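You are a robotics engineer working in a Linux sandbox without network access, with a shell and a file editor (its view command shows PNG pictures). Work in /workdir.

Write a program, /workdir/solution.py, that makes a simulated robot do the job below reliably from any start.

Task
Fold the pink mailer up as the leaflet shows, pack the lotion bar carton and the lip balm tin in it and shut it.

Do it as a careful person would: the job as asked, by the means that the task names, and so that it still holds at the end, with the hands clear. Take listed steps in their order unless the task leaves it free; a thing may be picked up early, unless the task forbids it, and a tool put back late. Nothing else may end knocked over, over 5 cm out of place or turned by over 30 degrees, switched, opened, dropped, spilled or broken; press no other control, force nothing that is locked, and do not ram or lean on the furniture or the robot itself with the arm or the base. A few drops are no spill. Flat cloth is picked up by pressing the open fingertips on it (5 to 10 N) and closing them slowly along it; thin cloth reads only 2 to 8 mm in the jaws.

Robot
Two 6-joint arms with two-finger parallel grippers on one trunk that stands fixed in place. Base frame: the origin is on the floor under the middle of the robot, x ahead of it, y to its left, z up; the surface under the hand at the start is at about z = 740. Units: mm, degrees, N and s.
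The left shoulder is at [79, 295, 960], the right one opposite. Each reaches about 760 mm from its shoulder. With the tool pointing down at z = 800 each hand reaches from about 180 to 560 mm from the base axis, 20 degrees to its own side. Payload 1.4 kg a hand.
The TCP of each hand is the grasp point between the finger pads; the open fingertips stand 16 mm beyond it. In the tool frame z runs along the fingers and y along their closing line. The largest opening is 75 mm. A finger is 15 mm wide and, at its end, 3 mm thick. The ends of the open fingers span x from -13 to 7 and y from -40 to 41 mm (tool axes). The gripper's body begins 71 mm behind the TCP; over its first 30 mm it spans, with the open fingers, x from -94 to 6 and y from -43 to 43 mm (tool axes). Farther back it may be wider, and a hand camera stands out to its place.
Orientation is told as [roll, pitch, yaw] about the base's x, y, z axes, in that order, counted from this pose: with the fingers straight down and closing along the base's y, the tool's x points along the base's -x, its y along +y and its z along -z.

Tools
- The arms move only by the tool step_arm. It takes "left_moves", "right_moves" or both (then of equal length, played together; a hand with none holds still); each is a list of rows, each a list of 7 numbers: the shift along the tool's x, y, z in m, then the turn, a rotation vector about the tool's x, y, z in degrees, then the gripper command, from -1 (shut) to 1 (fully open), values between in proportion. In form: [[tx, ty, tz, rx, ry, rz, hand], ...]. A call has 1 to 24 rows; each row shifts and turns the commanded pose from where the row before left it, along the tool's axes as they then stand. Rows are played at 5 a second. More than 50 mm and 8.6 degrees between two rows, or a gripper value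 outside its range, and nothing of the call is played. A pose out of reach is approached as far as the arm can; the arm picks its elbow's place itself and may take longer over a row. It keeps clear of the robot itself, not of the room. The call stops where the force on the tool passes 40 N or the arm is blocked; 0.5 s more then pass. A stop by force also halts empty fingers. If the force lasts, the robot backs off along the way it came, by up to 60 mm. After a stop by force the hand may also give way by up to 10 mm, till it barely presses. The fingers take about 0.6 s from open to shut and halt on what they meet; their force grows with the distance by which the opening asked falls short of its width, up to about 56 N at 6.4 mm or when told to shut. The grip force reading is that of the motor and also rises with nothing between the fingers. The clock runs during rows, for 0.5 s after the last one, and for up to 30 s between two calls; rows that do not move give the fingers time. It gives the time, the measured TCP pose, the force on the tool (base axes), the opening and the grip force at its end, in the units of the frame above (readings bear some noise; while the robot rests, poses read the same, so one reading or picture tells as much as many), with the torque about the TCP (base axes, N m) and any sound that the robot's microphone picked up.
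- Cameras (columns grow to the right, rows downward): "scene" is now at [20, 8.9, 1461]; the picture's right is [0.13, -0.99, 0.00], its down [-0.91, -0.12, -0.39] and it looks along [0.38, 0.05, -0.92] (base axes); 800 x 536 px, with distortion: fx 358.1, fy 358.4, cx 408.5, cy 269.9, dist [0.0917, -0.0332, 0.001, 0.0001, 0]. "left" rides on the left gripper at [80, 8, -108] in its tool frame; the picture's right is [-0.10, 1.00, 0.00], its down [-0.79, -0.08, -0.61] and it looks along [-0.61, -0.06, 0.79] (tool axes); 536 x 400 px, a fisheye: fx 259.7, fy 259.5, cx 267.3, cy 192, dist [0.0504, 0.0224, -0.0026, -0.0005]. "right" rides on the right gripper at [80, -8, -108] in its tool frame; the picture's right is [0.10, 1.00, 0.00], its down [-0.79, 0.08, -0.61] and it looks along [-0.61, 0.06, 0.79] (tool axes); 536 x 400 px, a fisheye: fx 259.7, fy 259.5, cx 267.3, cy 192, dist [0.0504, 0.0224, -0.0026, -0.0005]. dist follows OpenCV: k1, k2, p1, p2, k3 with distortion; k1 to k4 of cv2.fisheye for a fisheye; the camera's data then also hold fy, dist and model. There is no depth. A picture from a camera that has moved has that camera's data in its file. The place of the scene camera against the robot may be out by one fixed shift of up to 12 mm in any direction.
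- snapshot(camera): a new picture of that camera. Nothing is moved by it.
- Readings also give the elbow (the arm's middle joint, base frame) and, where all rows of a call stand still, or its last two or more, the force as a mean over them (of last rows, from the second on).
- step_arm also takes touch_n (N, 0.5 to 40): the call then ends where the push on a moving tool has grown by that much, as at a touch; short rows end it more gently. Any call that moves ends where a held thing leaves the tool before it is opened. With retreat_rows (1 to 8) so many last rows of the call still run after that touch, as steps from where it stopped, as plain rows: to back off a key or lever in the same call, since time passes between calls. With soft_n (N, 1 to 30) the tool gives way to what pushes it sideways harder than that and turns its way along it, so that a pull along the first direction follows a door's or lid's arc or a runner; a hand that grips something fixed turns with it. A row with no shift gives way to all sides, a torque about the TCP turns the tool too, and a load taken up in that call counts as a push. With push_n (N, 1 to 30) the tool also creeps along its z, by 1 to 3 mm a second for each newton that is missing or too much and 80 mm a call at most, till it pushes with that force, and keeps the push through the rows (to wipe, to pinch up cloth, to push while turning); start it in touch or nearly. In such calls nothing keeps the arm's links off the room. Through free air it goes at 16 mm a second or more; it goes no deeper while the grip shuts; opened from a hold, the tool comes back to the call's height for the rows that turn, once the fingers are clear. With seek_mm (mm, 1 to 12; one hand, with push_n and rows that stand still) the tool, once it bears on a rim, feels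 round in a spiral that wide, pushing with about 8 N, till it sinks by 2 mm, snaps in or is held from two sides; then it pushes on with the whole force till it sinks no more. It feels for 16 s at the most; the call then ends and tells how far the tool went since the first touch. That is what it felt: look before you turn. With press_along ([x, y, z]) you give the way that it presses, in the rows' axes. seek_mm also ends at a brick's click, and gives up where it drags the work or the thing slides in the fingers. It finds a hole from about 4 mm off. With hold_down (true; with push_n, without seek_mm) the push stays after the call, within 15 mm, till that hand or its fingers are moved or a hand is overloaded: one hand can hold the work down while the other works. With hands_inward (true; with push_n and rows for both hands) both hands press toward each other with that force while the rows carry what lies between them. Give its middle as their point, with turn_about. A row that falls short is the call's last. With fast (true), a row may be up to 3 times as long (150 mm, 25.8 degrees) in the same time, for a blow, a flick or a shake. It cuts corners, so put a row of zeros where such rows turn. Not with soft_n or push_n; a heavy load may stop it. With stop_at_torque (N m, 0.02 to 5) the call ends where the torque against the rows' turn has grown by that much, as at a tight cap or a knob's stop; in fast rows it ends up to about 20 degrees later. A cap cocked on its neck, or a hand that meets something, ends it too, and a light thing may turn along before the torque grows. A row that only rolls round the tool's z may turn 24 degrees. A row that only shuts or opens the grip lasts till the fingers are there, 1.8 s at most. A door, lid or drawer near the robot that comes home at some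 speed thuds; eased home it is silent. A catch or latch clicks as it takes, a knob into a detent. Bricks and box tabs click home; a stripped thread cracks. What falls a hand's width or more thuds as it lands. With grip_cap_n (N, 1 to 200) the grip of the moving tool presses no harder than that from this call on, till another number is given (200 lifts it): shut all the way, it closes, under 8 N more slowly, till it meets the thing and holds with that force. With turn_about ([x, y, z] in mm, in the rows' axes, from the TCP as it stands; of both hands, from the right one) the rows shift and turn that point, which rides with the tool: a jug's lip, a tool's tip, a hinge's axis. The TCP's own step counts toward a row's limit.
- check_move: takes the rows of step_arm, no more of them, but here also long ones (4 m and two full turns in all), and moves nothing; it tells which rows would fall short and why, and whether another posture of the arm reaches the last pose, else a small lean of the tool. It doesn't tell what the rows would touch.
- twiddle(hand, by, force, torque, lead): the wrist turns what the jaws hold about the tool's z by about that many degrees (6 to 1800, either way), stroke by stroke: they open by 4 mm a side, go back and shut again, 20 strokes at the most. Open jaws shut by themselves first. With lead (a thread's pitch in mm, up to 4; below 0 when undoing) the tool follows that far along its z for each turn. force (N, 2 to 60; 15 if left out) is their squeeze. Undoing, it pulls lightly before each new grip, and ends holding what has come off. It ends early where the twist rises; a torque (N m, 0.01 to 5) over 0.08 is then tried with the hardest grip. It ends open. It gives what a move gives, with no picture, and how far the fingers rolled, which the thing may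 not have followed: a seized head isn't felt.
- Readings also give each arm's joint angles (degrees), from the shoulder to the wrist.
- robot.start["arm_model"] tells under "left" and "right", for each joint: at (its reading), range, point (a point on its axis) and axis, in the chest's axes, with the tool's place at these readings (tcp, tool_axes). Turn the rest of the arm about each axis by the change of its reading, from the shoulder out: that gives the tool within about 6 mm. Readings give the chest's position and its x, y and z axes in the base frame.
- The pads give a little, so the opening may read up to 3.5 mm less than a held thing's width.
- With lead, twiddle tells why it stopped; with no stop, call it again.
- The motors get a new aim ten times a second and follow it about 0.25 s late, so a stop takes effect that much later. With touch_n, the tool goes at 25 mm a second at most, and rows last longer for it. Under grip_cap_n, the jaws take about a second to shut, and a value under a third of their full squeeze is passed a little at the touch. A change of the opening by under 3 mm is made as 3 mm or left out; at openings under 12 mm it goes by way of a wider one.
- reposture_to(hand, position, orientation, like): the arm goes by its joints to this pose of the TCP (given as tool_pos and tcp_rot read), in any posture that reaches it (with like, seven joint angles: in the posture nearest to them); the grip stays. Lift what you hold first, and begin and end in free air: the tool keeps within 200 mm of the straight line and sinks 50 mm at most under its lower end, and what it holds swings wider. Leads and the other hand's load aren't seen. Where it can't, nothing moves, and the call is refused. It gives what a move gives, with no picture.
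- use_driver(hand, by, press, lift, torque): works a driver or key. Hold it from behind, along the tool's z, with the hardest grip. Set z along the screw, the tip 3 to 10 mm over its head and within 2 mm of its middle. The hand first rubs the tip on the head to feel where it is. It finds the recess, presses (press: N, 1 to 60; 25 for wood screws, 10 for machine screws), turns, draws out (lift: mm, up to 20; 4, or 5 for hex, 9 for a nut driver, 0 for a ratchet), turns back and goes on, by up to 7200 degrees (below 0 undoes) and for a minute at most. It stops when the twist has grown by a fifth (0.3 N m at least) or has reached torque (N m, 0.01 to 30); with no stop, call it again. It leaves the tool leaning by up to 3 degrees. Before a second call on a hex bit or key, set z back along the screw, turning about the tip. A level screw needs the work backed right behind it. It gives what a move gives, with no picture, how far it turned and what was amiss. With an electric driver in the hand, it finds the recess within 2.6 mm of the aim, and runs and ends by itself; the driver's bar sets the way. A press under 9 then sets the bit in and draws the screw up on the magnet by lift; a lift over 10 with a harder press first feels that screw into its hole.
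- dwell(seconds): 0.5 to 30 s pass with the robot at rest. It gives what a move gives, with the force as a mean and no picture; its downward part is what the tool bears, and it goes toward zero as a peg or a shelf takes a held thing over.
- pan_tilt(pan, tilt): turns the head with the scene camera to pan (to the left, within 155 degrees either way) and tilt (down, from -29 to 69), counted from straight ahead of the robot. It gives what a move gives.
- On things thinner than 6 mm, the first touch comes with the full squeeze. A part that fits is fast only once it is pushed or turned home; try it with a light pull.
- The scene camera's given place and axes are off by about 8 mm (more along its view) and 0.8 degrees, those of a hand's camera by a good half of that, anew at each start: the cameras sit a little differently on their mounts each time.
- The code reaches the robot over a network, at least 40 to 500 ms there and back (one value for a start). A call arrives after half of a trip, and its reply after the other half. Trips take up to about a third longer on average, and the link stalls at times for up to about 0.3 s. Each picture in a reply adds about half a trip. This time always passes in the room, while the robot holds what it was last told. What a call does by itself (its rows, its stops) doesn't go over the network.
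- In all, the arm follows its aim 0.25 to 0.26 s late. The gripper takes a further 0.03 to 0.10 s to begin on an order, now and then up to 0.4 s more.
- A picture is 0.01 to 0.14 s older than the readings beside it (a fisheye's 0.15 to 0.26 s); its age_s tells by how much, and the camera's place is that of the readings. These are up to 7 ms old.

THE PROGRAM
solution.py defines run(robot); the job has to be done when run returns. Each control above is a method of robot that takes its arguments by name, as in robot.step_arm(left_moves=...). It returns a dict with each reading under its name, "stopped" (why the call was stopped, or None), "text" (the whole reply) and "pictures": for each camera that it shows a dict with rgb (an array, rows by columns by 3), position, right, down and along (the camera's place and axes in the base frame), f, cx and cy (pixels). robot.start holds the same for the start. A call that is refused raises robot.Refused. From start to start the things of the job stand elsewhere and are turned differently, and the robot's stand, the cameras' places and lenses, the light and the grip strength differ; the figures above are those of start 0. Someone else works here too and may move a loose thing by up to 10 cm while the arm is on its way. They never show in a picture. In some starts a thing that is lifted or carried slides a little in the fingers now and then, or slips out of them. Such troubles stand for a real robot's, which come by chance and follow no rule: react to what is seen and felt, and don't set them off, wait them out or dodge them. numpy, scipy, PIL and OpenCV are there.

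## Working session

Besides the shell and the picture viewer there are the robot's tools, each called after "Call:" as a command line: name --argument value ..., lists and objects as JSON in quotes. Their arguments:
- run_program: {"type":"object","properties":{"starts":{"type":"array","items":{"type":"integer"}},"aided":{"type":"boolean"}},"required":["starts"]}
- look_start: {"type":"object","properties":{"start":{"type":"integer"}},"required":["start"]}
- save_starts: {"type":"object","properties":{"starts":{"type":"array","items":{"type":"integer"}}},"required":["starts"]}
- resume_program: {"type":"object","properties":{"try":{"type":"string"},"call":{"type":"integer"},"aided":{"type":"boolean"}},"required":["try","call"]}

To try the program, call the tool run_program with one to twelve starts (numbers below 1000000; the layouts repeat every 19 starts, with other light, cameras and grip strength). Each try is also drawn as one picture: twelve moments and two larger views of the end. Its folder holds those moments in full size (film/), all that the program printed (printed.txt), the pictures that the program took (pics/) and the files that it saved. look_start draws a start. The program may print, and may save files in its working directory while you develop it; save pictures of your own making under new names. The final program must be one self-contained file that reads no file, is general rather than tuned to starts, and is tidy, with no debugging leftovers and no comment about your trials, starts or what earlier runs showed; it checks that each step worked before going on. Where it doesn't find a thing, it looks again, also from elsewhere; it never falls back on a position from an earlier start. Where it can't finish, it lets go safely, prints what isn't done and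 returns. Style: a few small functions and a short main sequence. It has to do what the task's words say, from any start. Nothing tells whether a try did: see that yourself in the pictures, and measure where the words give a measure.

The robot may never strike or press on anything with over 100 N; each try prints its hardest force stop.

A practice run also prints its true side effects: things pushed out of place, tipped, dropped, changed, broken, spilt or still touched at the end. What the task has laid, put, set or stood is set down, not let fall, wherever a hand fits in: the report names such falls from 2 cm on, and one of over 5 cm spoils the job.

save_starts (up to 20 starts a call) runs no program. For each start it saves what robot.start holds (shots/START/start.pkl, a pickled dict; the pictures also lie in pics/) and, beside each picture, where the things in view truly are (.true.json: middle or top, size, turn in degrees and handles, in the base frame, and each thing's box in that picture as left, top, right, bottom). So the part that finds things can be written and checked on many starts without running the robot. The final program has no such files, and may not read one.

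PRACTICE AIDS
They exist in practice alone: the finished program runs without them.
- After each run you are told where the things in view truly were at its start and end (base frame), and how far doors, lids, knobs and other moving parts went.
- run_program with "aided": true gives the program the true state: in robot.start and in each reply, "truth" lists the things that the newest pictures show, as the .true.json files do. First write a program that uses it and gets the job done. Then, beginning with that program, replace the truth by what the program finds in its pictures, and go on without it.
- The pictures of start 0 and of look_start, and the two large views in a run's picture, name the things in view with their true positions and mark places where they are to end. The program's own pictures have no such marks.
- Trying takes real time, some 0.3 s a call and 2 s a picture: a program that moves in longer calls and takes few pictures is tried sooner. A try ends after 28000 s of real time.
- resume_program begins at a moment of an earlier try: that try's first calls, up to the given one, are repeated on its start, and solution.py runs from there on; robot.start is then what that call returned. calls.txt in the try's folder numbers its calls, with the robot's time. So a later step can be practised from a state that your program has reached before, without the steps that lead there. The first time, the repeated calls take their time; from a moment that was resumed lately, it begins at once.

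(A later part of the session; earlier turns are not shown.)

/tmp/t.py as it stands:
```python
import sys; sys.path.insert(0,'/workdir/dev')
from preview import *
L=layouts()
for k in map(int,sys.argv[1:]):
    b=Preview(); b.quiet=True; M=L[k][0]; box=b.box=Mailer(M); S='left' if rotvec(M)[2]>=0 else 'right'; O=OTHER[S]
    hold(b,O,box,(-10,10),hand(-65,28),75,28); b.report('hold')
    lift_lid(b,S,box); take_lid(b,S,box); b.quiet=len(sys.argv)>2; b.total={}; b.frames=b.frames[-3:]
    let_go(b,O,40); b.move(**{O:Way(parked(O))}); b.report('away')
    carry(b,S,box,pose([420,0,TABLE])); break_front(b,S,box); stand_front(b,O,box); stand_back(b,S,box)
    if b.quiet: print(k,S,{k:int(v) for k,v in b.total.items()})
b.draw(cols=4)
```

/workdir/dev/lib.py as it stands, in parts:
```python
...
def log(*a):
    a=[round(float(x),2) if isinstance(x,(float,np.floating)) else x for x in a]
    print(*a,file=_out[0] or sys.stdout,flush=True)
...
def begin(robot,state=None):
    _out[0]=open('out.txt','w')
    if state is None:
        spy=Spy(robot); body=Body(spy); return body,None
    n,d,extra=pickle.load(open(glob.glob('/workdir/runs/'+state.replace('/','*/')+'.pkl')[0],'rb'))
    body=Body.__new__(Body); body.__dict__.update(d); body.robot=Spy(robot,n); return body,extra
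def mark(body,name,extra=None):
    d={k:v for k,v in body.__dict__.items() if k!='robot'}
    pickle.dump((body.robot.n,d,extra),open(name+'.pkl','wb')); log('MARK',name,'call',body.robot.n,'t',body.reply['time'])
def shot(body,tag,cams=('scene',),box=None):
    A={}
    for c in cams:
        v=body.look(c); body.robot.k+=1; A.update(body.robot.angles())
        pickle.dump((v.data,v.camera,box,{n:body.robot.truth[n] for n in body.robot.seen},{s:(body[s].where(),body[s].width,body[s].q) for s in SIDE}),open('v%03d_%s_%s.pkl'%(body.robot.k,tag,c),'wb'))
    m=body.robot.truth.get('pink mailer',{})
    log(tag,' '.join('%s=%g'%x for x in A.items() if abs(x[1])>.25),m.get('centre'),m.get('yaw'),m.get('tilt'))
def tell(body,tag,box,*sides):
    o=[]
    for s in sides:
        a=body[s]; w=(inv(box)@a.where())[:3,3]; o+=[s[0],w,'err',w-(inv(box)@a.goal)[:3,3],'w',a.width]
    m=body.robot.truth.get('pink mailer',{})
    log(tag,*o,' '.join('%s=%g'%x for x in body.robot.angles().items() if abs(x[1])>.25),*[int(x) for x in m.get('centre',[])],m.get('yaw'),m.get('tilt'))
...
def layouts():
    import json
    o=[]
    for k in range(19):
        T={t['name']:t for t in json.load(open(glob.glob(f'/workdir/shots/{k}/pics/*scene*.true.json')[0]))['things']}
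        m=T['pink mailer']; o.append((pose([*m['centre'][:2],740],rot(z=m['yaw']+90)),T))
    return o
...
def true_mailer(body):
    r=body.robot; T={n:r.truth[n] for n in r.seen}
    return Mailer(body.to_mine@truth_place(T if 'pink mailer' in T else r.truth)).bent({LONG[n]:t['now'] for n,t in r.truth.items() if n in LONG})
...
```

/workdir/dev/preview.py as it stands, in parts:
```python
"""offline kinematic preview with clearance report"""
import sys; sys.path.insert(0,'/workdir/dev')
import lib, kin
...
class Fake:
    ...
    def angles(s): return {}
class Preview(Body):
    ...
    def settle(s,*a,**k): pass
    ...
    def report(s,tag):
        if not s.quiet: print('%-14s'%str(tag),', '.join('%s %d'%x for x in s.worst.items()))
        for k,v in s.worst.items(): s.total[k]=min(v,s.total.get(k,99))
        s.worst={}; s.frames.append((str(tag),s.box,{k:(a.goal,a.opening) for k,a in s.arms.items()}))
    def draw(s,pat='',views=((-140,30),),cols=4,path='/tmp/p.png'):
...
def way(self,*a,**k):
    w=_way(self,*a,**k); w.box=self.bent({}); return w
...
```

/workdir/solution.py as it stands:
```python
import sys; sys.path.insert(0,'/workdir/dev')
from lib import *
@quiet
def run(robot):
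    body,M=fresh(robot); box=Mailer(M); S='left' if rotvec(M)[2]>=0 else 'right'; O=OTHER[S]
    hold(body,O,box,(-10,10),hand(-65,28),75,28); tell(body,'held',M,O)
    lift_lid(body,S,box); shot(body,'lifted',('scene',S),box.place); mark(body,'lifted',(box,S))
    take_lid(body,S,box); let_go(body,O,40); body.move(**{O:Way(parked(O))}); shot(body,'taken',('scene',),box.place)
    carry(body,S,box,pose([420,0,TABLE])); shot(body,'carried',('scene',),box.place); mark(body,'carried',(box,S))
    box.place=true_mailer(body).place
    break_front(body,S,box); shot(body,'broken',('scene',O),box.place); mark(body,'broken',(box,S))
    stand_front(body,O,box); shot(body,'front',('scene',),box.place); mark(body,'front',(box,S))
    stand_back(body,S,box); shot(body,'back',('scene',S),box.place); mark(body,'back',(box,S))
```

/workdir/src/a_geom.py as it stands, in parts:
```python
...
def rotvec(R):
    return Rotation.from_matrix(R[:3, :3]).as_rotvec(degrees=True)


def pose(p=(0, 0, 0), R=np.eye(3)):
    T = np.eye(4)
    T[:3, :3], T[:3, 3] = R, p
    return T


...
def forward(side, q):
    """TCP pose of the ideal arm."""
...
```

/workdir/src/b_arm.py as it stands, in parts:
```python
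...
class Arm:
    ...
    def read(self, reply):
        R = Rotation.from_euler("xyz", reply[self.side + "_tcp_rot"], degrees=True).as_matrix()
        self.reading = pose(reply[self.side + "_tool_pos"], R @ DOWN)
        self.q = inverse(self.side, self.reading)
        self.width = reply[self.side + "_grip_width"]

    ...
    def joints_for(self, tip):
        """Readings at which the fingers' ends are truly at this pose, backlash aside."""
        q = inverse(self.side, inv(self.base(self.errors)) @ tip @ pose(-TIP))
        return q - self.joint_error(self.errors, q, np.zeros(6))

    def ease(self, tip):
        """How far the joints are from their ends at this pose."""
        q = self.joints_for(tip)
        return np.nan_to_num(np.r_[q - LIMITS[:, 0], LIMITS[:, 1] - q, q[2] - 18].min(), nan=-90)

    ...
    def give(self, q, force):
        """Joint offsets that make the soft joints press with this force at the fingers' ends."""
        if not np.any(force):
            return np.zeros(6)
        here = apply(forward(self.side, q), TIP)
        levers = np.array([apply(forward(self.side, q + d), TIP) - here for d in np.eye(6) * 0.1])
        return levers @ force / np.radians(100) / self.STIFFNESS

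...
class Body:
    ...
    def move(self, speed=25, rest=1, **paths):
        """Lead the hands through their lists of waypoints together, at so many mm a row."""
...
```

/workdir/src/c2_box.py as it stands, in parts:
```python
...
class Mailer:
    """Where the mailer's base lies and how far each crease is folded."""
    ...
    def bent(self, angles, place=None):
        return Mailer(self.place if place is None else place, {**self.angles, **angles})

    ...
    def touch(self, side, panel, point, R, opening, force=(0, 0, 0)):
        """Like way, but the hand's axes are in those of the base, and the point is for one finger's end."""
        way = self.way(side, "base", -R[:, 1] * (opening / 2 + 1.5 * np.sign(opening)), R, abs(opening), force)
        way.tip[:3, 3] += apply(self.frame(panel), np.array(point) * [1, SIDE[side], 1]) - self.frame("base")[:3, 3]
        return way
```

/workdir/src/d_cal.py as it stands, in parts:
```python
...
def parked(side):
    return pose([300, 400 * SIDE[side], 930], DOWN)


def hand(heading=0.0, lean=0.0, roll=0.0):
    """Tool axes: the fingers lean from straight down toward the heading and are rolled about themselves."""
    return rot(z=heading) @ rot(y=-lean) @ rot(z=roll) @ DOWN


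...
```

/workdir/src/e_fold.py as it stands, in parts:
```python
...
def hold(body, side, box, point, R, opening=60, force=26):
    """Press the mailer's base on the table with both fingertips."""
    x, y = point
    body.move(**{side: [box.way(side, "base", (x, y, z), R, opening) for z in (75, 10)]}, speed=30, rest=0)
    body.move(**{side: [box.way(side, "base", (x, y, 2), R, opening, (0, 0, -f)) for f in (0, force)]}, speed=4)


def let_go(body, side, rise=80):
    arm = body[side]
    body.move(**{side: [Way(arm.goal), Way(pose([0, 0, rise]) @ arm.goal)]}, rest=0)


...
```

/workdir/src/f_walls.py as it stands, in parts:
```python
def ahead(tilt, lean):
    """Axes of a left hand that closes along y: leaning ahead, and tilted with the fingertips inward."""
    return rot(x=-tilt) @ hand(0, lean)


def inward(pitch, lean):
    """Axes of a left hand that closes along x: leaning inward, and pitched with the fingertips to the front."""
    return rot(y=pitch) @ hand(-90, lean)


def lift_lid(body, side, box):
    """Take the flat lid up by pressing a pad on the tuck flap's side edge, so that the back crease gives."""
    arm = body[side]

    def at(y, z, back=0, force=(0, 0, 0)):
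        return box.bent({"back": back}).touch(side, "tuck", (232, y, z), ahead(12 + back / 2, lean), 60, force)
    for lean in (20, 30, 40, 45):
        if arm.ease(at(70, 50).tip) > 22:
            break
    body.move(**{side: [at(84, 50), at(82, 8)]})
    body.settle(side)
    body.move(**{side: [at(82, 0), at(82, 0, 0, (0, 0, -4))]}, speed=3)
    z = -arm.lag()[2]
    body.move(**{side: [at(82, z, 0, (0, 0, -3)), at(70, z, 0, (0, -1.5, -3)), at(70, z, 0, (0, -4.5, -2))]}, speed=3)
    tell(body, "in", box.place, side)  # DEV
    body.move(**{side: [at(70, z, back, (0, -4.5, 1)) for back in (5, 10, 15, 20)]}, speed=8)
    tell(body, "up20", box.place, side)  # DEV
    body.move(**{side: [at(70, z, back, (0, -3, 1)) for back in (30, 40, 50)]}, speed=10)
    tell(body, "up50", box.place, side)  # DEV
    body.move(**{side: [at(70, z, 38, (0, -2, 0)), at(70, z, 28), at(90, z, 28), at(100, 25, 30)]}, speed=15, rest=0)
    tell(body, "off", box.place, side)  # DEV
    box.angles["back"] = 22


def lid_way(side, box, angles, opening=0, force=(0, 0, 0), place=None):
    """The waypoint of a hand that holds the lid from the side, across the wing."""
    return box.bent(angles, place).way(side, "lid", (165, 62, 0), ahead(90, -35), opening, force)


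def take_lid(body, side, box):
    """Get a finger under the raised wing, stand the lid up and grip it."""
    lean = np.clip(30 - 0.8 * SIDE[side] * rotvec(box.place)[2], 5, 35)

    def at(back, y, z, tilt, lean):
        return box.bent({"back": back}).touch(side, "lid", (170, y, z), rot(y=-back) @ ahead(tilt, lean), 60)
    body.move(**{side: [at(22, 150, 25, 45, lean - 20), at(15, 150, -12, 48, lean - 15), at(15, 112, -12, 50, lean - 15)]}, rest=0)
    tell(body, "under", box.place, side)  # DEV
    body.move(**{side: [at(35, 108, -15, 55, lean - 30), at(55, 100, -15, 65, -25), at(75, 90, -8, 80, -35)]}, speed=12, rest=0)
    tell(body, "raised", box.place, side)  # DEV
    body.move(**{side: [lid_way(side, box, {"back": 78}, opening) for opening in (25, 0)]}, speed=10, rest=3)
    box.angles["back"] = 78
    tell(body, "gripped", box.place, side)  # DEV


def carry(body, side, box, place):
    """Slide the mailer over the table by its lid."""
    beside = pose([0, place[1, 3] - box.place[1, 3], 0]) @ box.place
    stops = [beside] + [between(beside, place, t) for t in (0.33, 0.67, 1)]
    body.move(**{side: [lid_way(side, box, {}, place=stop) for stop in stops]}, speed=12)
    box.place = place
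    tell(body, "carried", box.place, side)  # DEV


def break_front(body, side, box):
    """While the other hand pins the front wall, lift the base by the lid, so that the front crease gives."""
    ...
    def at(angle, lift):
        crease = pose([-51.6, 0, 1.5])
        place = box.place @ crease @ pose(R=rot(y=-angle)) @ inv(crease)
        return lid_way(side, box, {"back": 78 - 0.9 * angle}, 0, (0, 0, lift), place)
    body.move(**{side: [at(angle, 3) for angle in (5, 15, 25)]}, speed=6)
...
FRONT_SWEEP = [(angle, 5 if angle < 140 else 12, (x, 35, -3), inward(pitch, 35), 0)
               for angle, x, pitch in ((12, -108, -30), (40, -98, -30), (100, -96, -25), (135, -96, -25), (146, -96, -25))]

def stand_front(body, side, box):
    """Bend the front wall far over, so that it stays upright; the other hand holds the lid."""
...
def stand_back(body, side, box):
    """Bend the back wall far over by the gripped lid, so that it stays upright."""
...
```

```bash
cd /workdir; sed -i 's/((12, -108, -30), (40, -98, -30),/((12, -108, -28), (40, -98, -28),/' src/f_walls.py; sed -i 's/420,0,TABLE/440,0,TABLE/' solution.py /tmp/t.py; python /tmp/t.py 3 | cut -c1-150
```

```text
away           hands 52, r tip/base -29, hands* 50
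carried        far -587
pinned         r tip/front -24
F25            far -586, r tip/front -24
F65            
down           far -587, l tip/lid -17, l tip/left wing -4, l finger/lid -10, l finger/tuck -7, l finger/left wing -17
F146           far -587, r plate* 34, r tip/front -20, r finger/front -1
F free         r tip/front -17
B146           far -574
B87            
```

Call:
run_program --starts '[0,7]' --aided true

```text
start 0: the program ran to its end; ended at 136 s after 78 calls; force stops 0; side effects: none; picture: runs/050_start0/film.png
truly, at the start (base frame, mm): pink mailer middle [286.0, 73.0, 741.0], turned -77.0 degrees; lotion bar carton middle [354.0, 320.0, 749.0], turned -67.0 degrees; pink mailer inside top [290.0, 74.0, 743.0], turned -77.0 degrees; lip balm tin middle [362.0, -288.0, 748.0], turned -95.0 degrees; pink mailer right wall top middle [321.0, -76.0, 741.0], turned to -0.0 degrees (shut 90.0, open 0.0); pink mailer right outer wall middle [313.0, -43.0, 741.0], turned to -0.0 degrees (shut 90.0, open 0.0); pink mailer right inner wall middle [328.0, -108.0, 741.0], turned to -0.0 degrees (shut 90.0, open 0.0); pink mailer right back ear middle [389.0, -13.0, 741.0], turned to 0.0 degrees (shut 90.0, open 0.0); pink mailer right front ear middle [232.0, -50.0, 741.0], turned to -0.0 degrees (shut 90.0, open 0.0); pink mailer left back ear middle [340.0, 196.0, 741.0], turned to 0.0 degrees (shut 90.0, open 0.0); pink mailer left wall top middle [251.0, 222.0, 741.0], turned to -0.0 degrees (shut 90.0, open 0.0); pink mailer left outer wall middle [259.0, 189.0, 741.0], turned to -0.0 degrees (shut 90.0, open 0.0); pink mailer left inner wall middle [244.0, 254.0, 741.0], turned to -0.0 degrees (shut 90.0, open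 0.0); pink mailer left lid wing middle [422.0, 206.0, 741.0], turned to 0.0 degrees (shut 90.0, open 0.0); pink mailer right lid wing middle [467.0, 13.0, 741.0], turned to 0.0 degrees (shut 90.0, open 0.0); pink mailer back wall middle [366.0, 92.0, 741.0], turned to -0.0 degrees (shut 90.0, open 0.0)
truly, at the end (base frame, mm): pink mailer middle [287.0, 73.0, 742.0], turned -78.0 degrees; lotion bar carton middle [354.0, 320.0, 749.0], turned -67.0 degrees; lip balm tin middle [362.0, -288.0, 748.0], turned -95.0 degrees; pink mailer front wall middle [207.0, 55.0, 743.0], turned to 0.0 degrees (shut 90.0, open 0.0); pink mailer tuck flap middle [520.0, 124.0, 743.0], turned to 0.1 degrees (shut 90.0, open 0.0); pink mailer right lid wing middle [467.0, 11.0, 742.0], turned to -0.1 degrees (shut 90.0, open 0.0); pink mailer right outer wall middle [312.0, -44.0, 742.0], turned to 0.0 degrees (shut 90.0, open 0.0); pink mailer lid middle [445.0, 108.0, 742.0], turned to 0.6 degrees (shut 90.0, open 0.0); pink mailer left front ear middle [185.0, 160.0, 743.0], turned to 0.0 degrees (shut 90.0, open 0.0); pink mailer right wall top middle [320.0, -77.0, 742.0], turned to -0.0 degrees (shut 90.0, open 0.0); pink mailer back wall middle [367.0, 90.0, 742.0], turned to 0.5 degrees (shut 90.0, open 0.0); mailer leaflet middle [691.0, 115.0, 873.0], turned -81.0 degrees; pink mailer left outer wall middle [261.0, 189.0, 742.0], turned to 0.0 degrees (shut 90.0, open 0.0); pink mailer right back ear middle [389.0, -15.0, 742.0], turned to -0.0 degrees (shut 90.0, open 0.0); pink mailer right inner wall middle [327.0, -109.0, 742.0], turned to -0.0 degrees (shut 90.0, open 0.0); pink mailer left lid wing middle [424.0, 205.0, 742.0], turned to 0.0 degrees (shut 90.0,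 open 0.0)
truly, parts that move: pink mailer right wall top turns from 90 (shut) to 0 (open) degrees: -0 at the start, -0 to -0 on the way, -0 at the end; pink mailer right outer wall turns from 90 (shut) to 0 (open) degrees: -0 at the start, -0 to -0 on the way, 0 at the end; pink mailer right inner wall turns from 90 (shut) to 0 (open) degrees: -0 at the start, -0 to -0 on the way, -0 at the end; pink mailer right back ear turns from 90 (shut) to 0 (open) degrees: 0 at the start, 0 to 0 on the way, -0 at the end; pink mailer right front ear turns from 90 (shut) to 0 (open) degrees: -0 at the start, -0 to -0 on the way, 0 at the end; pink mailer left back ear turns from 90 (shut) to 0 (open) degrees: 0 at the start, 0 to 0 on the way, 0 at the end; pink mailer left wall top turns from 90 (shut) to 0 (open) degrees: -0 at the start, -0 to -0 on the way, -0 at the end; pink mailer left outer wall turns from 90 (shut) to 0 (open) degrees: -0 at the start, -0 to -0 on the way, 0 at the end

start 7: the program ran to its end; ended at 198 s after 105 calls; force stops 0; side effects: none; picture: runs/050_start7/film.png
truly, at the start (base frame, mm): pink mailer middle [451.0, -112.0, 741.0], turned -119.0 degrees; lotion bar carton middle [564.0, 212.0, 749.0], turned -99.0 degrees; pink mailer inside top [454.0, -114.0, 743.0], turned -119.0 degrees; lip balm tin middle [575.0, -368.0, 748.0], turned -84.0 degrees; pink mailer right inner wall middle [360.0, -274.0, 741.0], turned to -0.0 degrees (shut 90.0, open 0.0); pink mailer right wall top middle [376.0, -245.0, 741.0], turned to -0.0 degrees (shut 90.0, open 0.0); pink mailer right outer wall middle [393.0, -216.0, 741.0], turned to -0.0 degrees (shut 90.0, open 0.0); pink mailer right back ear middle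 [469.0, -245.0, 741.0], turned to 0.0 degrees (shut 90.0, open 0.0)
truly, at the end (base frame, mm): pink mailer middle [452.0, -112.0, 742.0], turned -119.0 degrees; lotion bar carton middle [564.0, 212.0, 749.0], turned -99.0 degrees; pink mailer inside top [455.0, -114.0, 743.0], turned -119.0 degrees; lip balm tin middle [575.0, -368.0, 748.0], turned -84.0 degrees; pink mailer right back ear middle [471.0, -245.0, 742.0], turned to 0.0 degrees (shut 90.0, open 0.0); pink mailer right outer wall middle [395.0, -217.0, 742.0], turned to 0.0 degrees (shut 90.0, open 0.0); pink mailer back wall middle [524.0, -152.0, 742.0], turned to 0.1 degrees (shut 90.0, open 0.0); pink mailer right wall top middle [378.0, -246.0, 742.0], turned to -0.0 degrees (shut 90.0, open 0.0); pink mailer right lid wing middle [547.0, -278.0, 742.0], turned to 0.0 degrees (shut 90.0, open 0.0); pink mailer right inner wall middle [363.0, -275.0, 742.0], turned to -0.0 degrees (shut 90.0, open 0.0); pink mailer lid middle [594.0, -190.0, 742.0], turned to -0.1 degrees (shut 90.0, open 0.0); pink mailer right front ear middle [330.0, -168.0, 742.0], turned to 0.0 degrees (shut 90.0, open 0.0); pink mailer front wall middle [380.0, -73.0, 742.0], turned to -0.0 degrees (shut 90.0, open 0.0); pink mailer left back ear middle [574.0, -57.0, 742.0], turned to 0.0 degrees (shut 90.0, open 0.0); pink mailer tuck flap middle [662.0, -227.0, 742.0], turned to 0.1 degrees (shut 90.0, open 0.0); pink mailer left outer wall middle [509.0, -8.0, 742.0], turned to 0.0 degrees (shut 90.0, open 0.0)
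truly, parts that move: pink mailer right inner wall turns from 90 (shut) to 0 (open) degrees: -0 at the start, -0 to -0 on the way, -0 at the end; pink mailer right wall top turns from 90 (shut) to 0 (open) degrees: -0 at the start, -0 to -0 on the way, -0 at the end; pink mailer right outer wall turns from 90 (shut) to 0 (open) degrees: -0 at the start, -0 to -0 on the way, 0 at the end; pink mailer right back ear turns from 90 (shut) to 0 (open) degrees: 0 at the start, 0 to 0 on the way, 0 at the end; pink mailer right front ear turns from 90 (shut) to 0 (open) degrees: -0 at the start, -0 to -0 on the way, 0 at the end; pink mailer right lid wing turns from 90 (shut) to 0 (open) degrees: 0 at the start, 0 to 0 on the way, 0 at the end; pink mailer back wall turns from 90 (shut) to 0 (open) degrees: -0 at the start, -0 to 0.1 on the way, 0.1 at the end; pink mailer front wall turns from 90 (shut) to 0 (open) degrees: 0 at the start, 0 to 0 on the way, -0 at the end
```

```bash
cd /workdir; for d in $(ls -d runs/* | tail -2); do echo $d; cut -c1-200 $d/out.txt; done
```

```text
runs/050_start0
flat  [286.0, 73.0, 741.0] -77.0 0
left [ 23  70  41  44  61  84  61  36  60  28  48 100]
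left [ 23  70  41  44  61  84  61  36  60  28  48 100]
left [ 0.9  0.3  1.7  1.6 15.   3.6  0.8  0.7 -1.1  0.1 -2.7 -0.9 -4.9  0.4  0.1 -0.3 -0.  -0.   1.   0.2  0.1 -4.3] [-0.   0.1  0.2 -0.  -0.1 -0.1] [0.8 0.9 0.7 0.7 1.  1.3]
right [59 33 38 24 64 30 39 35 50 24 59 95]
right [59 33 39 24 64 30 39 35 50 24 59 95]
right [-0.3 -0.   0.1  1.2 11.8 12.4 -0.7 -0.7 -0.8  0.8 -3.6  0.3 -1.2  0.2  0.2  0.7  0.1  0.   1.1  0.2  0.  -0.5] [-0.   0.2  0.1  0.  -0.  -0. ] [0.7 1.  0.9 1.1 1.1 0.9]
MARK cal call 55 t 78.3
held r [-14.   -9.9   2.3] err [-4.   0.1 -1.2] w 75.0  286 73 741 -77.0 0
in l [230.   44.2   8.8] err [-2.   5.  -0.6] w 59.2  286 73 741 -77.0 0
up20 l [221.5  43.   72.8] err [ 0.9  2.2 -3.5] w 59.2 B=13.3 lid=9 287 73 741 -78.0 0
up50 l [168.   31.9 170.7] err [  1.5 -13.   11.1] w 59.0 B=0.5 lid=0.6 287 72 741 -78.0 0
off l [198.4  68.6 128. ] err [ 3.  -3.3  0.4] w 59.0 B=0.5 lid=0.6 287 73 741 -78.0 0
lifted B=0.5 lid=0.6 [287.0, 73.0, 741.0] -78.0 0
MARK lifted call 69 t 109.0
under l [159.5  94.3  42.4] err [-3.4  2.5 -1.5] w 59.0 B=0.5 lid=0.6 287 73 741 -78.0 0
raised l [ 60.7  83.1 123.3] err [ 0.7 -1.4  1.5] w 59.0 B=0.5 287 73 741 -78.0 0
gripped l [ 76.   63.  112.6] err [0.9 1.  0.1] w 0.0 B=0.5 lid=0.6 287 73 741 -78.0 0
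taken B=0.5 lid=0.6 [287.0, 73.0, 742.0] -78.0 0
carried l [ 76.3  63.4 111.7] err [ 1.1  1.4 -0.7] w 0.0 B=0.5 lid=0.6 287 73 742 -78.0 0
carried B=0.5 lid=0.6 [287.0, 73.0, 742.0] -78.0 0
MARK carried call 77 t 131.1
  TEXT right hand out of reach, approached as far as the arm can: row 17 (row 17: the arm would meet the robot's body; short by 10.0 mm and 0.0 degrees)
  STOP a row fell short
       ~^^^^^^^
  File "solution.py", line 11, in run
    break_front(body,S,box); shot(body,'broken',('scene',O),box.place); mark(body,'broken',(box,S))
    ~~~~~~~~~~~^^^^^^^^^^^^
  File "/workdir/src/f_walls.py", line 69, in break_front
    hold(body, other, box, (-72, 35), hand(0, 32), 60, 26)
    ~~~~^^^^^^^^^^^^^^^^^^^^^^^^^^^^^^^^^^^^^^^^^^^^^^^^^^
  File "/workdir/src/e_fold.py", line 8, in hold
    body.move(**{side: [box.way(side, "base", (x, y, z), R, opening) for z in (75, 10)]}, speed=30, rest=0)
    ~~~~~~~~~^^^^^^^^^^^^^^^^^^^^^^^^^^^^^^^^^^^^^^^^^^^^^^^^^^^^^^^^^^^^^^^^^^^^^^^^^^^^^^^^^^^^^^^^^^^^^^
  File "/workdir/src/b_arm.py", line 162, in move
    self.play(aims + aims[-1:] * rest)
    ~~~~~~~~~^^^^^^^^^^^^^^^^^^^^^^^^^
  File "/workdir/src/b_arm.py", line 145, in play
    raise Failed("a move ended early: %s" % stop)
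lib.Failed: a move ended early: a row fell short

runs/050_start7
flat  [451.0, -112.0, 741.0] -119.0 0
left [35 28 31 54 26 36 28 34 31 34 75 70]
left [35 28 31 54 26 36 28 34 31 34 75 70]
left [-0.4 -0.6 -3.   1.1 -7.2 -0.7  0.1  0.4 -0.2 -0.7 -4.6  0.1  2.1  0.2 -0.2 -0.5  0.  -0.   0.5  0.2  0.  -2.2] [0.1 0.1 0.1 0.1 0.1 0.1] [1.2 0.8 0.9 1.  1.1 1.4]
right [35 24 21 29 48 34 23 29 59 36 73 80]
right [35 24 21 29 48 34 23 29 59 36 73 80]
right [-0.3 -0.3 -1.   2.3 -0.2 -2.1  0.4 -0.1  0.1  0.4 -4.4  2.6  2.7  0.7  0.1  0.   0.   0.   0.9  0.2  0.   1.6] [ 0.1  0.1  0.2 -0.1 -0.   0. ] [0.9 0.9 0.9 0.9 0.9 0.9]
MARK cal call 55 t 82.9
held l [-11.8  10.7   4.5] err [-1.8  0.7  1. ] w 75.0  451 -112 741 -119.0 0
in r [231.3 -44.8   9.2] err [-0.7 -5.6 -1.1] w 60.5  451 -112 741 -119.0 0
up20 r [219. -10.  93.] err [-1.3 30.8 15.9] w 60.1  452 -112 741 -119.0 0
up50 r [164.2 -27.9 172.6] err [-1.7 17.  12.5] w 60.1  452 -112 741 -119.0 0
off r [197.4 -71.4 126.6] err [ 2.   0.6 -1. ] w 60.1  452 -112 741 -119.0 0
lifted  [452.0, -112.0, 741.0] -119.0 0
MARK lifted call 69 t 115.4
under r [160.8 -92.2  44.7] err [-2.1 -0.4  0.9] w 60.1  452 -112 741 -119.0 0
raised r [ 61.3 -83.9 122.9] err [1.3 0.6 1.1] w 60.1  452 -112 741 -119.0 0
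gripped r [ 77.9 -63.7 111. ] err [ 2.7 -1.7 -1.5] w 0.0  452 -112 741 -119.0 0
taken  [452.0, -112.0, 742.0] -119.0 0
carried r [ 79.2 -64.1 112.8] err [ 4.  -2.1  0.4] w 0.0  452 -112 742 -119.0 0
carried  [452.0, -112.0, 742.0] -119.0 0
MARK carried call 77 t 137.7
pinned l [-74.2  35.9   4.5] err [-2.2  0.9  1. ] w 60.1  452 -112 742 -119.0 0
F25 r [ 56.7 -55.7 167.4] err [-3.9  6.3 10.5] w 0.0  452 -112 742 -119.0 0
F65 r [ -1.9 -62.  208.4] err [-4.7 -0.   0.5] w 0.0  452 -112 742 -119.0 0
down r [ 73.4 -61.7 110.2] err [-1.7  0.3 -2.2] w 0.0  452 -112 742 -119.0 0
broken  [452.0, -112.0, 742.0] -119.0 0
MARK broken call 87 t 163.0
  sweep 27 30 f 0.0 l [-101.4   35.4   -0.6] err [1.2 0.4 2.4] w 0.0  452 -112 742 -119.0 0
  sweep 45 44 f 0.0 l [-97.5  35.   -3.1] err [ 0.3 -0.  -0.1] w 0.0  452 -112 742 -119.0 0
  sweep 59 64 f 0.0 l [-98.5  35.6   0.5] err [-1.1  0.6  3.5] w 0.0  452 -112 742 -119.0 0
  sweep 79 83 f 0.0 l [-98.4  35.7  -0.1] err [-1.7  0.7  2.9] w 0.0  452 -112 742 -119.0 0
  sweep 98 99 f 0.0 l [-99.9  34.1  -2. ] err [-3.9 -0.9  1. ] w 0.0  452 -112 742 -119.0 0
  sweep 114 113 f 0.0 l [-98.5  34.6  -3.6] err [-2.5 -0.4 -0.6] w 0.0  452 -112 742 -119.0 0
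  sweep 128 127 f 0.1 l [-98.   35.2  -3.9] err [-2.   0.2 -0.9] w 0.0  452 -112 742 -119.0 0
  sweep 142 142 f 0.3 l [-96.6  36.2  -3.3] err [-0.6  1.2 -0.3] w 0.0  452 -112 742 -119.0 0
  sweep 146 144 f 0.4 l [-96.7  36.5  -3.8] err [-0.7  1.5 -0.8] w 0.0  452 -112 742 -119.0 0
F146 l [-16.3  36.5  29.9] err [0.1 1.5 1.1] w 0.0  452 -112 742 -119.0 0
F free l [-390.6  375.9  191.2] err [-2.4  2.6  1.2] w 0.0  452 -112 742 -119.0 0
front  [452.0, -112.0, 742.0] -119.0 0
MARK front call 101 t 188.6
B146 r [ -55.5 -104.9   31.7] err [-34.1 -42.9 -51.2] w 0.0  452 -112 742 -119.0 0
B87 r [ 55.1 -66.8 106.3] err [-2.4 -4.8 -8.4] w 0.0  452 -112 742 -119.0 0
back  [452.0, -112.0, 742.0] -119.0 0
MARK back call 105 t 197.4
```

```bash
cd /workdir; python - <<'EOF'
s=open('src/f_walls.py').read()
i=s.index('def lift_lid'); j=s.index('def lid_way')
s=s[:i]+'''def lift_lid(body, side, box, press=8):
    """Take the flat lid up by pressing a pad on the wing's far edge, so that the back crease gives."""
    arm, out = body[side], rot(z=21)

    def at(gap, z, back=0, press=0, lift=0):
        point = np.array([200, 95, z]) + gap * out[:, 0]
        force = rot(y=-back) @ out @ [-press, 0, lift]
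        return box.bent({"back": back}).touch(side, "lid", point, out @ inward(6 - back / 3, lean), 50, force)
    for lean in (25, 30, 35, 40):
        if arm.ease(at(12, 45).tip) > 15:
            break
    body.move(**{side: [at(12, 45), at(9, 8)]})
    body.settle(side)
    body.move(**{side: [at(9, 0), at(9, 0, lift=-4)]}, speed=3)
    z = -arm.lag()[2]
    body.move(**{side: [at(9, z, lift=-3), at(0, z, 0, 2, -3), at(0, z, 0, press, -2)]}, speed=3)
    tell(body, "in %d" % lean, box.place, side)  # DEV
    body.move(**{side: [at(0, z, back, press, 1.5) for back in (5, 10, 15, 20)]}, speed=8, rest=0)
    tell(body, "up20", box.place, side)  # DEV
    body.move(**{side: [at(0, z, back, 0.8 * press, 1) for back in (30, 42)]}, speed=10)
    tell(body, "up42", box.place, side)  # DEV
    body.move(**{side: [at(0, z, 32, 3), at(0, z, 22), at(12, z, 22), at(12, 30, 22)]}, speed=15, rest=0)
    tell(body, "off", box.place, side)  # DEV
    box.angles["back"] = 18


'''+s[j:]
s=s.replace("[at(22, 150, 25, 45, lean - 20), at(15, 150, -12, 48, lean - 15), at(15, 112, -12, 50, lean - 15)]","[at(22, 150, 25, 40, lean - 20), at(0, 145, 6, 48, lean), at(0, 116, 6, 50, lean)]")
open('src/f_walls.py','w').write(s)
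EOF
cat > /tmp/t1.py <<'EOF'
import sys; sys.path.insert(0,'/workdir/dev')
from preview import *
L=layouts()
for k in map(int,sys.argv[1:]):
    b=Preview(); b.quiet=len(sys.argv)>2; M=L[k][0]; box=b.box=Mailer(M); S='left' if rotvec(M)[2]>=0 else 'right'; O=OTHER[S]
    hold(b,O,box,(-10,20),hand(-65,30),75,28); b.report('hold')
    lift_lid(b,S,box); take_lid(b,S,box)
    print(k,S,b.frames[1][0],{k:int(v) for k,v in b.total.items() if 'tip/' not in k and 'finger/' not in k})
b.draw(cols=4)
EOF
python /tmp/t1.py 3; python /tmp/t1.py 0 2 4 7 8 12 15 17
```

```text
hold           r tip/base -29
in 25          r tip/base -29, far -635, l tip/left wing -1
up20           far -622, l tip/left wing -2, r tip/base -29
up42           far -597, l tip/left wing -2, r tip/base -29
off            far -610, l tip/left wing -2, r tip/base -29
under          far -605, r tip/base -29
raised         far -592, l tip/left wing -16, r tip/base -29, l finger/left wing -5
gripped        r tip/base -29
3 left in 25 {'far': -635}
0 left in 25 {}
2 right in 25 {}
4 right in 25 {'far': -648}
7 right in 25 {'far': -644}
8 left in 25 {'far': -663}
12 left in 25 {'far': -576}
15 right in 25 {}
17 left in 25 {'far': -624}
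```

```bash
cd /workdir; cat >> dev/lib.py <<'EOF'
def again(robot,name):
    """resume: finds the newest mark of that name that matches robot.start"""
    for f in sorted(glob.glob('/workdir/runs/*/%s.pkl'%name))[::-1]:
        r=pickle.load(open(f,'rb'))[1]['reply']
        if abs(r['time']-robot.start['time'])<1.5 and norm(np.r_[r['left_tool_pos'],r['right_tool_pos']]-np.r_[robot.start['left_tool_pos'],robot.start['right_tool_pos']])<1.5:
            return begin(robot,'/'.join(f[:-4].split('/')[-2:]))
    raise RuntimeError('no mark')
EOF
cat > solution.py <<'EOF'
import sys; sys.path.insert(0,'/workdir/dev')
from lib import *
@quiet
def run(robot):
    body,M=again(robot,'cal'); box=Mailer(M); S='left' if rotvec(M)[2]>=0 else 'right'; O=OTHER[S]
    hold(body,O,box,(-10,20),hand(-65,30),75,28); tell(body,'held',M,O)
    lift_lid(body,S,box); shot(body,'lifted',('scene',S),box.place); mark(body,'lifted',(box,S))
    if body.robot.truth['B']['now']<5: return
    take_lid(body,S,box); let_go(body,O,40); body.move(**{O:Way(parked(O))}); shot(body,'taken',('scene',),box.place)
    if body[S].width<1: return
    carry(body,S,box,pose([440,0,TABLE])); shot(body,'carried',('scene',),box.place); mark(body,'carried',(box,S))
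    box.place=true_mailer(body).place; log(box.place[:3,3],rotvec(box.place))
    break_front(body,S,box); shot(body,'broken',('scene',O),box.place); mark(body,'broken',(box,S))
    stand_front(body,O,box); shot(body,'front',('scene',),box.place); mark(body,'front',(box,S))
    stand_back(body,S,box); shot(body,'back',('scene',S),box.place); mark(body,'back',(box,S))
EOF
```

```text
(no output)
```

Call:
resume_program --try "050_start7" --call 55 --aided true

```text
start 7: the program ran to its end; ended at 130 s after 20 calls; force stops 0; side effects: none; picture: runs/051_start7/film.png
truly, at the start (base frame, mm): pink mailer middle [451.0, -112.0, 741.0], turned -119.0 degrees; lotion bar carton middle [564.0, 212.0, 749.0], turned -99.0 degrees; pink mailer inside top [454.0, -114.0, 743.0], turned -119.0 degrees; lip balm tin middle [575.0, -368.0, 748.0], turned -84.0 degrees; pink mailer right inner wall middle [360.0, -274.0, 741.0], turned to -0.0 degrees (shut 90.0, open 0.0); pink mailer right wall top middle [376.0, -245.0, 741.0], turned to -0.0 degrees (shut 90.0, open 0.0); pink mailer right outer wall middle [393.0, -216.0, 741.0], turned to -0.0 degrees (shut 90.0, open 0.0); pink mailer right back ear middle [469.0, -245.0, 741.0], turned to 0.0 degrees (shut 90.0, open 0.0)
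truly, at the end (base frame, mm): pink mailer middle [451.0, -112.0, 742.0], turned -119.0 degrees; lotion bar carton middle [564.0, 212.0, 749.0], turned -99.0 degrees; pink mailer inside top [454.0, -114.0, 743.0], turned -119.0 degrees; lip balm tin middle [575.0, -368.0, 748.0], turned -84.0 degrees; pink mailer right back ear middle [468.0, -245.0, 747.0], turned to -0.0 degrees (shut 90.0, open 0.0); pink mailer right lid wing middle [543.0, -273.0, 775.0], turned to 33.9 degrees (shut 90.0, open 0.0); pink mailer back wall middle [522.0, -152.0, 748.0], turned to 11.7 degrees (shut 90.0, open 0.0); pink mailer lid middle [591.0, -190.0, 763.0], turned to -1.1 degrees (shut 90.0, open 0.0); pink mailer right outer wall middle [393.0, -216.0, 742.0], turned to 0.0 degrees (shut 90.0, open 0.0); pink mailer right wall top middle [376.0, -246.0, 742.0], turned to -0.0 degrees (shut 90.0, open 0.0); pink mailer right inner wall middle [360.0, -274.0, 742.0], turned to -0.0 degrees (shut 90.0, open 0.0); pink mailer tuck flap middle [657.0, -227.0, 777.0], turned to 0.0 degrees (shut 90.0, open 0.0); pink mailer right front ear middle [328.0, -167.0, 742.0], turned to 0.0 degrees (shut 90.0, open 0.0); pink mailer front wall middle [380.0, -72.0, 742.0], turned to 0.0 degrees (shut 90.0, open 0.0); pink mailer left back ear middle [573.0, -57.0, 747.0], turned to 0.0 degrees (shut 90.0, open 0.0); pink mailer left lid wing middle [639.0, -104.0, 763.0], turned to 0.0 degrees (shut 90.0, open 0.0)
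truly, parts that move: pink mailer right inner wall turns from 90 (shut) to 0 (open) degrees: -0 at the start, -0 to -0 on the way, -0 at the end; pink mailer right wall top turns from 90 (shut) to 0 (open) degrees: -0 at the start, -0 to -0 on the way, -0 at the end; pink mailer right outer wall turns from 90 (shut) to 0 (open) degrees: -0 at the start, -0 to -0 on the way, 0 at the end; pink mailer right back ear turns from 90 (shut) to 0 (open) degrees: 0 at the start, 0 to 0 on the way, -0 at the end; pink mailer right front ear turns from 90 (shut) to 0 (open) degrees: -0 at the start, -0 to -0 on the way, 0 at the end; pink mailer right lid wing turns from 90 (shut) to 0 (open) degrees: 0 at the start, 0 to 73.5 on the way, 33.9 at the end; pink mailer back wall turns from 90 (shut) to 0 (open) degrees: -0 at the start, -0 to 42.1 on the way, 11.7 at the end; pink mailer front wall turns from 90 (shut) to 0 (open) degrees: 0 at the start, 0 to 0 on the way, 0 at the end
```

```bash
cd /workdir; for d in $(ls -d runs/* | tail -1); do echo $d; cut -c1-200 $d/out.txt; done
```

```text
runs/051_start7
held l [-12.6  22.9   4.6] err [-2.6  2.9  1.1] w 75.0  451 -112 741 -119.0 0
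in 25 r [178.3 -89.7   6.7] err [ 2.9 -4.1  0.1] w 50.8  451 -112 741 -119.0 0
up20 r [169.1 -89.2  51.4] err [ 3.5 -3.7 -2.7] w 50.8 B=11.6 lid=11 Rw=7.6 451 -112 741 -119.0 0
up42 r [139.7 -89.   97.4] err [ 3.9 -3.4 -1.4] w 50.5 B=32.1 lid=14.4 Rw=10.2 451 -112 741 -119.0 0
off r [168.2 -92.   89.3] err [ 4.6 -2.2  0.8] w 49.9 B=7.1 lid=-1.5 Rw=0.5 451 -112 741 -119.0 0
lifted B=7.1 lid=-1.5 Rw=0.5 [451.0, -112.0, 741.0] -119.0 0
MARK lifted call 69 t 110.3
under r [ 169.  -102.1   31.6] err [-1.  -6.3 -0. ] w 61.1 B=8.5 lid=-1.5 Rw=0.3 451 -112 741 -119.0 0
raised r [ 70.5 -92.  115.5] err [10.5 -7.5 -6.3] w 61.1 B=42.1 lid=6 Rw=73.5 451 -112 741 -119.0 0
gripped r [ 77.4 -63.5 111.6] err [ 2.2 -1.5 -0.9] w 0.0 B=10.9 lid=-1.1 Rw=33.9 451 -112 741 -119.0 0
taken B=11.7 lid=-1.1 Rw=33.9 [451.0, -112.0, 742.0] -119.0 0
```

```bash
cd /workdir; python - <<'EOF'
s=open('src/f_walls.py').read()
i=s.index('def lid_way'); j=s.index('def carry')
s=s[:i]+'''def lid_way(side, box, angles, opening=0, force=(0, 0, 0), place=None):
    """The waypoint of a hand that holds the lid by its corner."""
    return box.bent(angles, place).way(side, "lid", (184, 48, 0), ahead(90, -48), opening, force)


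def take_lid(body, side, box):
    """Get a finger under the side of the raised tuck flap, stand the lid up and grip it."""
    def at(back, point, R, push=0):
        return box.bent({"back": back}).touch(side, "lid", point, R, 55, rot(y=-back) @ [0, 0, push])
    for lean in (10, 20, 30, 35):
        if body[side].ease(at(15, (236, 92, 20), ahead(35, lean)).tip) > 15:
            break
    body.move(**{side: [at(15, (236, 92, 20), ahead(35, lean)), at(0, (236, 88, 5), ahead(48, lean))]})
    body.settle(side, within=2)
    body.move(**{side: at(0, (238, 58, 5), ahead(52, lean))}, speed=10, rest=0)
    tell(body, "under %d" % lean, box.place, side)  # DEV
    path = [at(back, (x, y, z), rot(y=-back) @ ahead(tilt, turn), 1.5) for back, x, y, z, tilt, turn in (
        (18, 236, 55, -12, 55, lean - 20), (35, 228, 52, -12, 60, lean / 2 - 30), (50, 218, 50, -10, 68, -35),
        (65, 204, 48, -7, 76, -42), (82, 186, 48, -4, 86, -48))]
    body.move(**{side: path}, speed=14, rest=0)
    tell(body, "raised", box.place, side)  # DEV
    body.move(**{side: lid_way(side, box, {"back": 82})}, speed=6, rest=3)
    box.angles["back"] = 82
    tell(body, "gripped", box.place, side)  # DEV


'''+s[j:]
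s=s.replace('78 - 0.9 * angle','82 - 0.9 * angle').replace('for back in (30, 42)]','for back in (30, 40, 48)]').replace('box.angles["back"] = 18','box.angles["back"] = 12')
open('src/f_walls.py','w').write(s)
EOF
python /tmp/t1.py 3|tail -4; python /tmp/t1.py 0 2 4 7 8 12 15 17; python /tmp/t.py 3 | cut -c1-150
```

```text
under 20       far -677, r tip/base -29
raised         far -685, l tip/tuck -17, r tip/base -29, l finger/tuck -6, l J3 6, l REACH -99, hands 32, l finger/lid -5
gripped        hands 37, l finger/lid -10, l finger/tuck -26, r tip/base -29, l tip/lid -28, l tip/tuck -6
3 left in 25 {'far': -685, 'l J3': 6, 'l REACH': -99, 'hands': 32}
0 left in 25 {'far': -577, 'hands': 32}
2 right in 25 {'far': -623, 'hands': 32}
4 right in 25 {'far': -690, 'hands': 32}
7 right in 25 {'far': -686, 'hands': 32}
8 left in 25 {'far': -706, 'hands': 32}
12 left in 25 {'far': -638, 'hands': 32}
15 right in 25 {'far': -585, 'hands': 32}
17 left in 25 {'far': -669, 'hands': 32}
away           hands 36, r tip/base -29, hands* 32
carried        far -570
pinned         r tip/front -24
F25            r tip/front -24
F65            
down           l tip/lid -27, l tip/tuck -5, l finger/lid -10, l finger/tuck -27, far -570
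F146           far -570, r plate* 34, r tip/front -20, r finger/front -1
F free         r tip/front -17
B146           
B87            
```

```bash
cd /workdir; python - <<'EOF'
s=open('src/f_walls.py').read()
s=s.replace('''(18, 236, 55, -12, 55, lean - 20), (35, 228, 52, -12, 60, lean / 2 - 30), (50, 218, 50, -10, 68, -35),
        (65, 204, 48, -7, 76, -42), (82, 186, 48, -4, 86, -48))]''','''(18, 237, 55, -12, 58, lean - 10), (35, 232, 52, -12, 68, lean - 28), (50, 222, 50, -10, 76, -22),
        (65, 204, 48, -7, 83, -37), (78, 186, 48, -4, 88, -48))]''')
s=s.replace('{"back": 82}','{"back": 78}').replace('["back"] = 82','["back"] = 78').replace('82 - 0.9 * angle','78 - 0.85 * angle')
open('src/f_walls.py','w').write(s)
import sys; sys.path.insert(0,'dev')
from lib import *
for k,(M,T) in enumerate(layouts()):
    t=T.get('mailer leaflet')
    if t: print(k,M[:2,3],t['centre'],t.get('size'),t.get('yaw'),t.get('tilt'))
EOF
sed -i 's/(-10,20),hand(-65,30)/(-12,28),hand(-65,36)/' /tmp/t1.py solution.py; python /tmp/t1.py 0 1 2 3 4 7 8 12 13 15 17
```

```text
0 left in 25 {'r plate*': 34, 'far': -575}
1 left in 25 {'far': -665}
2 right in 25 {'far': -618}
3 left in 25 {'far': -677}
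4 right in 25 {'far': -685}
7 right in 25 {'far': -685}
8 left in 25 {'far': -706}
12 left in 25 {'far': -634}
13 right in 25 {'far': -656}
15 right in 25 {'far': -585}
17 left in 25 {'far': -663}
```

Call:
resume_program --try "050_start7" --call 55 --aided true

```text
start 7: the program ran to its end; ended at 92 s after 2 calls; force stops 0; side effects: mailer is still touched; picture: runs/052_start7/film.png
truly, at the start (base frame, mm): pink mailer middle [451.0, -112.0, 741.0], turned -119.0 degrees; lotion bar carton middle [564.0, 212.0, 749.0], turned -99.0 degrees; pink mailer inside top [454.0, -114.0, 743.0], turned -119.0 degrees; lip balm tin middle [575.0, -368.0, 748.0], turned -84.0 degrees; pink mailer right inner wall middle [360.0, -274.0, 741.0], turned to -0.0 degrees (shut 90.0, open 0.0); pink mailer right wall top middle [376.0, -245.0, 741.0], turned to -0.0 degrees (shut 90.0, open 0.0); pink mailer right outer wall middle [393.0, -216.0, 741.0], turned to -0.0 degrees (shut 90.0, open 0.0); pink mailer right back ear middle [469.0, -245.0, 741.0], turned to 0.0 degrees (shut 90.0, open 0.0)
truly, at the end (base frame, mm): pink mailer middle [451.0, -112.0, 741.0], turned -119.0 degrees; lotion bar carton middle [564.0, 212.0, 749.0], turned -99.0 degrees; pink mailer inside top [454.0, -114.0, 743.0], turned -119.0 degrees; lip balm tin middle [575.0, -368.0, 748.0], turned -84.0 degrees; pink mailer front wall middle [380.0, -72.0, 742.0], turned to 0.0 degrees (shut 90.0, open 0.0); pink mailer left outer wall middle [509.0, -8.0, 742.0], turned to 0.0 degrees (shut 90.0, open 0.0); pink mailer left front ear middle [433.0, 21.0, 742.0], turned to 0.0 degrees (shut 90.0, open 0.0); pink mailer back wall middle [522.0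, -152.0, 741.0], turned to 0.0 degrees (shut 90.0, open 0.0); pink mailer left wall top middle [525.0, 21.0, 742.0], turned to -0.0 degrees (shut 90.0, open 0.0); pink mailer left back ear middle [574.0, -58.0, 742.0], turned to 0.0 degrees (shut 90.0, open 0.0); pink mailer left inner wall middle [542.0, 50.0, 742.0], turned to -0.0 degrees (shut 90.0, open 0.0); pink mailer right outer wall middle [393.0, -216.0, 742.0], turned to 0.0 degrees (shut 90.0, open 0.0); pink mailer right front ear middle [328.0, -167.0, 742.0], turned to 0.0 degrees (shut 90.0, open 0.0); pink mailer right back ear middle [469.0, -245.0, 742.0], turned to 0.0 degrees (shut 90.0, open 0.0); pink mailer lid middle [593.0, -192.0, 742.0], turned to -0.0 degrees (shut 90.0, open 0.0); pink mailer left lid wing middle [641.0, -105.0, 742.0], turned to 0.0 degrees (shut 90.0, open 0.0)
truly, parts that move: pink mailer right inner wall turns from 90 (shut) to 0 (open) degrees: -0 at the start, -0 to -0 on the way, -0 at the end; pink mailer right wall top turns from 90 (shut) to 0 (open) degrees: -0 at the start, -0 to -0 on the way, -0 at the end; pink mailer right outer wall turns from 90 (shut) to 0 (open) degrees: -0 at the start, -0 to -0 on the way, 0 at the end; pink mailer right back ear turns from 90 (shut) to 0 (open) degrees: 0 at the start, 0 to 0 on the way, 0 at the end; pink mailer right front ear turns from 90 (shut) to 0 (open) degrees: -0 at the start, -0 to -0 on the way, 0 at the end; pink mailer right lid wing turns from 90 (shut) to 0 (open) degrees: 0 at the start, 0 to 0 on the way, 0 at the end; pink mailer back wall turns from 90 (shut) to 0 (open) degrees: -0 at the start, -0 to -0 on the way, 0 at the end; pink mailer front wall turns from 90 (shut) to 0 (open) degrees: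 0 at the start, 0 to 0 on the way, 0 at the end
```

```bash
cd /workdir; for d in $(ls -d runs/* | tail -1); do echo $d; cut -c1-200 $d/out.txt; done
```

```text
runs/052_start7
  STOP stopped in row 13 (left hand): the arm was blocked (hand on something outside); the commanded pose is now the measured one

  File "/workdir/dev/lib.py", line 107, in run
    try: f(robot)
         ~^^^^^^^
  File "solution.py", line 6, in run
    hold(body,O,box,(-12,28),hand(-65,36),75,28); tell(body,'held',M,O)
    ~~~~^^^^^^^^^^^^^^^^^^^^^^^^^^^^^^^^^^^^^^^^
  File "/workdir/src/e_fold.py", line 9, in hold
    body.move(**{side: [box.way(side, "base", (x, y, 2), R, opening, (0, 0, -f)) for f in (0, force)]}, speed=4)
    ~~~~~~~~~^^^^^^^^^^^^^^^^^^^^^^^^^^^^^^^^^^^^^^^^^^^^^^^^^^^^^^^^^^^^^^^^^^^^^^^^^^^^^^^^^^^^^^^^^^^^^^^^^^^
  File "/workdir/src/b_arm.py", line 162, in move
    self.play(aims + aims[-1:] * rest)
    ~~~~~~~~~^^^^^^^^^^^^^^^^^^^^^^^^^
  File "/workdir/src/b_arm.py", line 145, in play
    raise Failed("a move ended early: %s" % stop)
lib.Failed: a move ended early: stopped in row 13 (left hand): the arm was blocked (hand on something outside); the commanded pose is now the measured one
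```

```bash
cd /workdir; cat > /tmp/t2.py <<'EOF'
import sys; sys.path.insert(0,'/workdir/dev')
from preview import *
L=layouts(); b=Preview()
for k,side,p,R,f in ((7,'left',(-12,28),hand(-65,36),28),(7,'left',(-12,28),hand(-65,36),25),(7,'left',(-10,20),hand(-65,30),28),(7,'left',(-72,35),hand(0,32),26),(3,'right',(5,0),hand(-65,25),28),(0,'right',(-10,10),hand(-65,28),28)):
    w=Mailer(L[k][0]).way(side,'base',(*p,2),R,75,(0,0,-f)); a=b[side]; q=a.joints_for(w.tip); g=a.give(q,w.force); D=inv(forward(side,q))@forward(side,q+g); print(k,side,g,norm(D[:3,3]),norm(rotvec(D)))
EOF
python /tmp/t2.py; grep -l blocked runs/*/out.txt runs/*/printed.txt; tail -3 runs/052_start7/calls.txt | cut -c1-300
```

```text
7 left [ 0.   10.54  5.94 10.71  8.59 -0.  ] 175.4708462871557 28.4883128271036
7 left [ 0.    9.41  5.3   9.57  7.67 -0.  ] 157.70403188317835 25.440405692993814
7 left [ 0.   10.65  5.88  8.73  6.23 -0.  ] 166.69439008618312 26.000846206004038
7 left [ 0.    8.72  5.3  13.74 -2.33 -0.  ] 160.06302188253144 27.857359152815825
3 right [ 0.    9.07  5.3   9.82  2.07 -0.  ] 143.61471957495746 24.277461911489045
0 right [ 0.    8.05  4.98 11.95  2.34 -0.  ] 139.0564352346834 25.083504942721785
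runs/052_start7/out.txt
55 82.9 s step_arm
56 88.0 s step_arm
57 91.8 s step_arm
```

```bash
cd /workdir; sed -i 's/(-12,28),hand(-65,36),75,28/(-12,30),hand(-65,33),75,23/' /tmp/t1.py solution.py; sed -i 's/hand(0, 32), 60, 26)/hand(0, 32), 60, 23)/' src/f_walls.py; python /tmp/t1.py 0 7
```

```text
0 left in 25 {'far': -575, 'hands': 54}
7 right in 25 {'far': -685, 'hands': 54}
```

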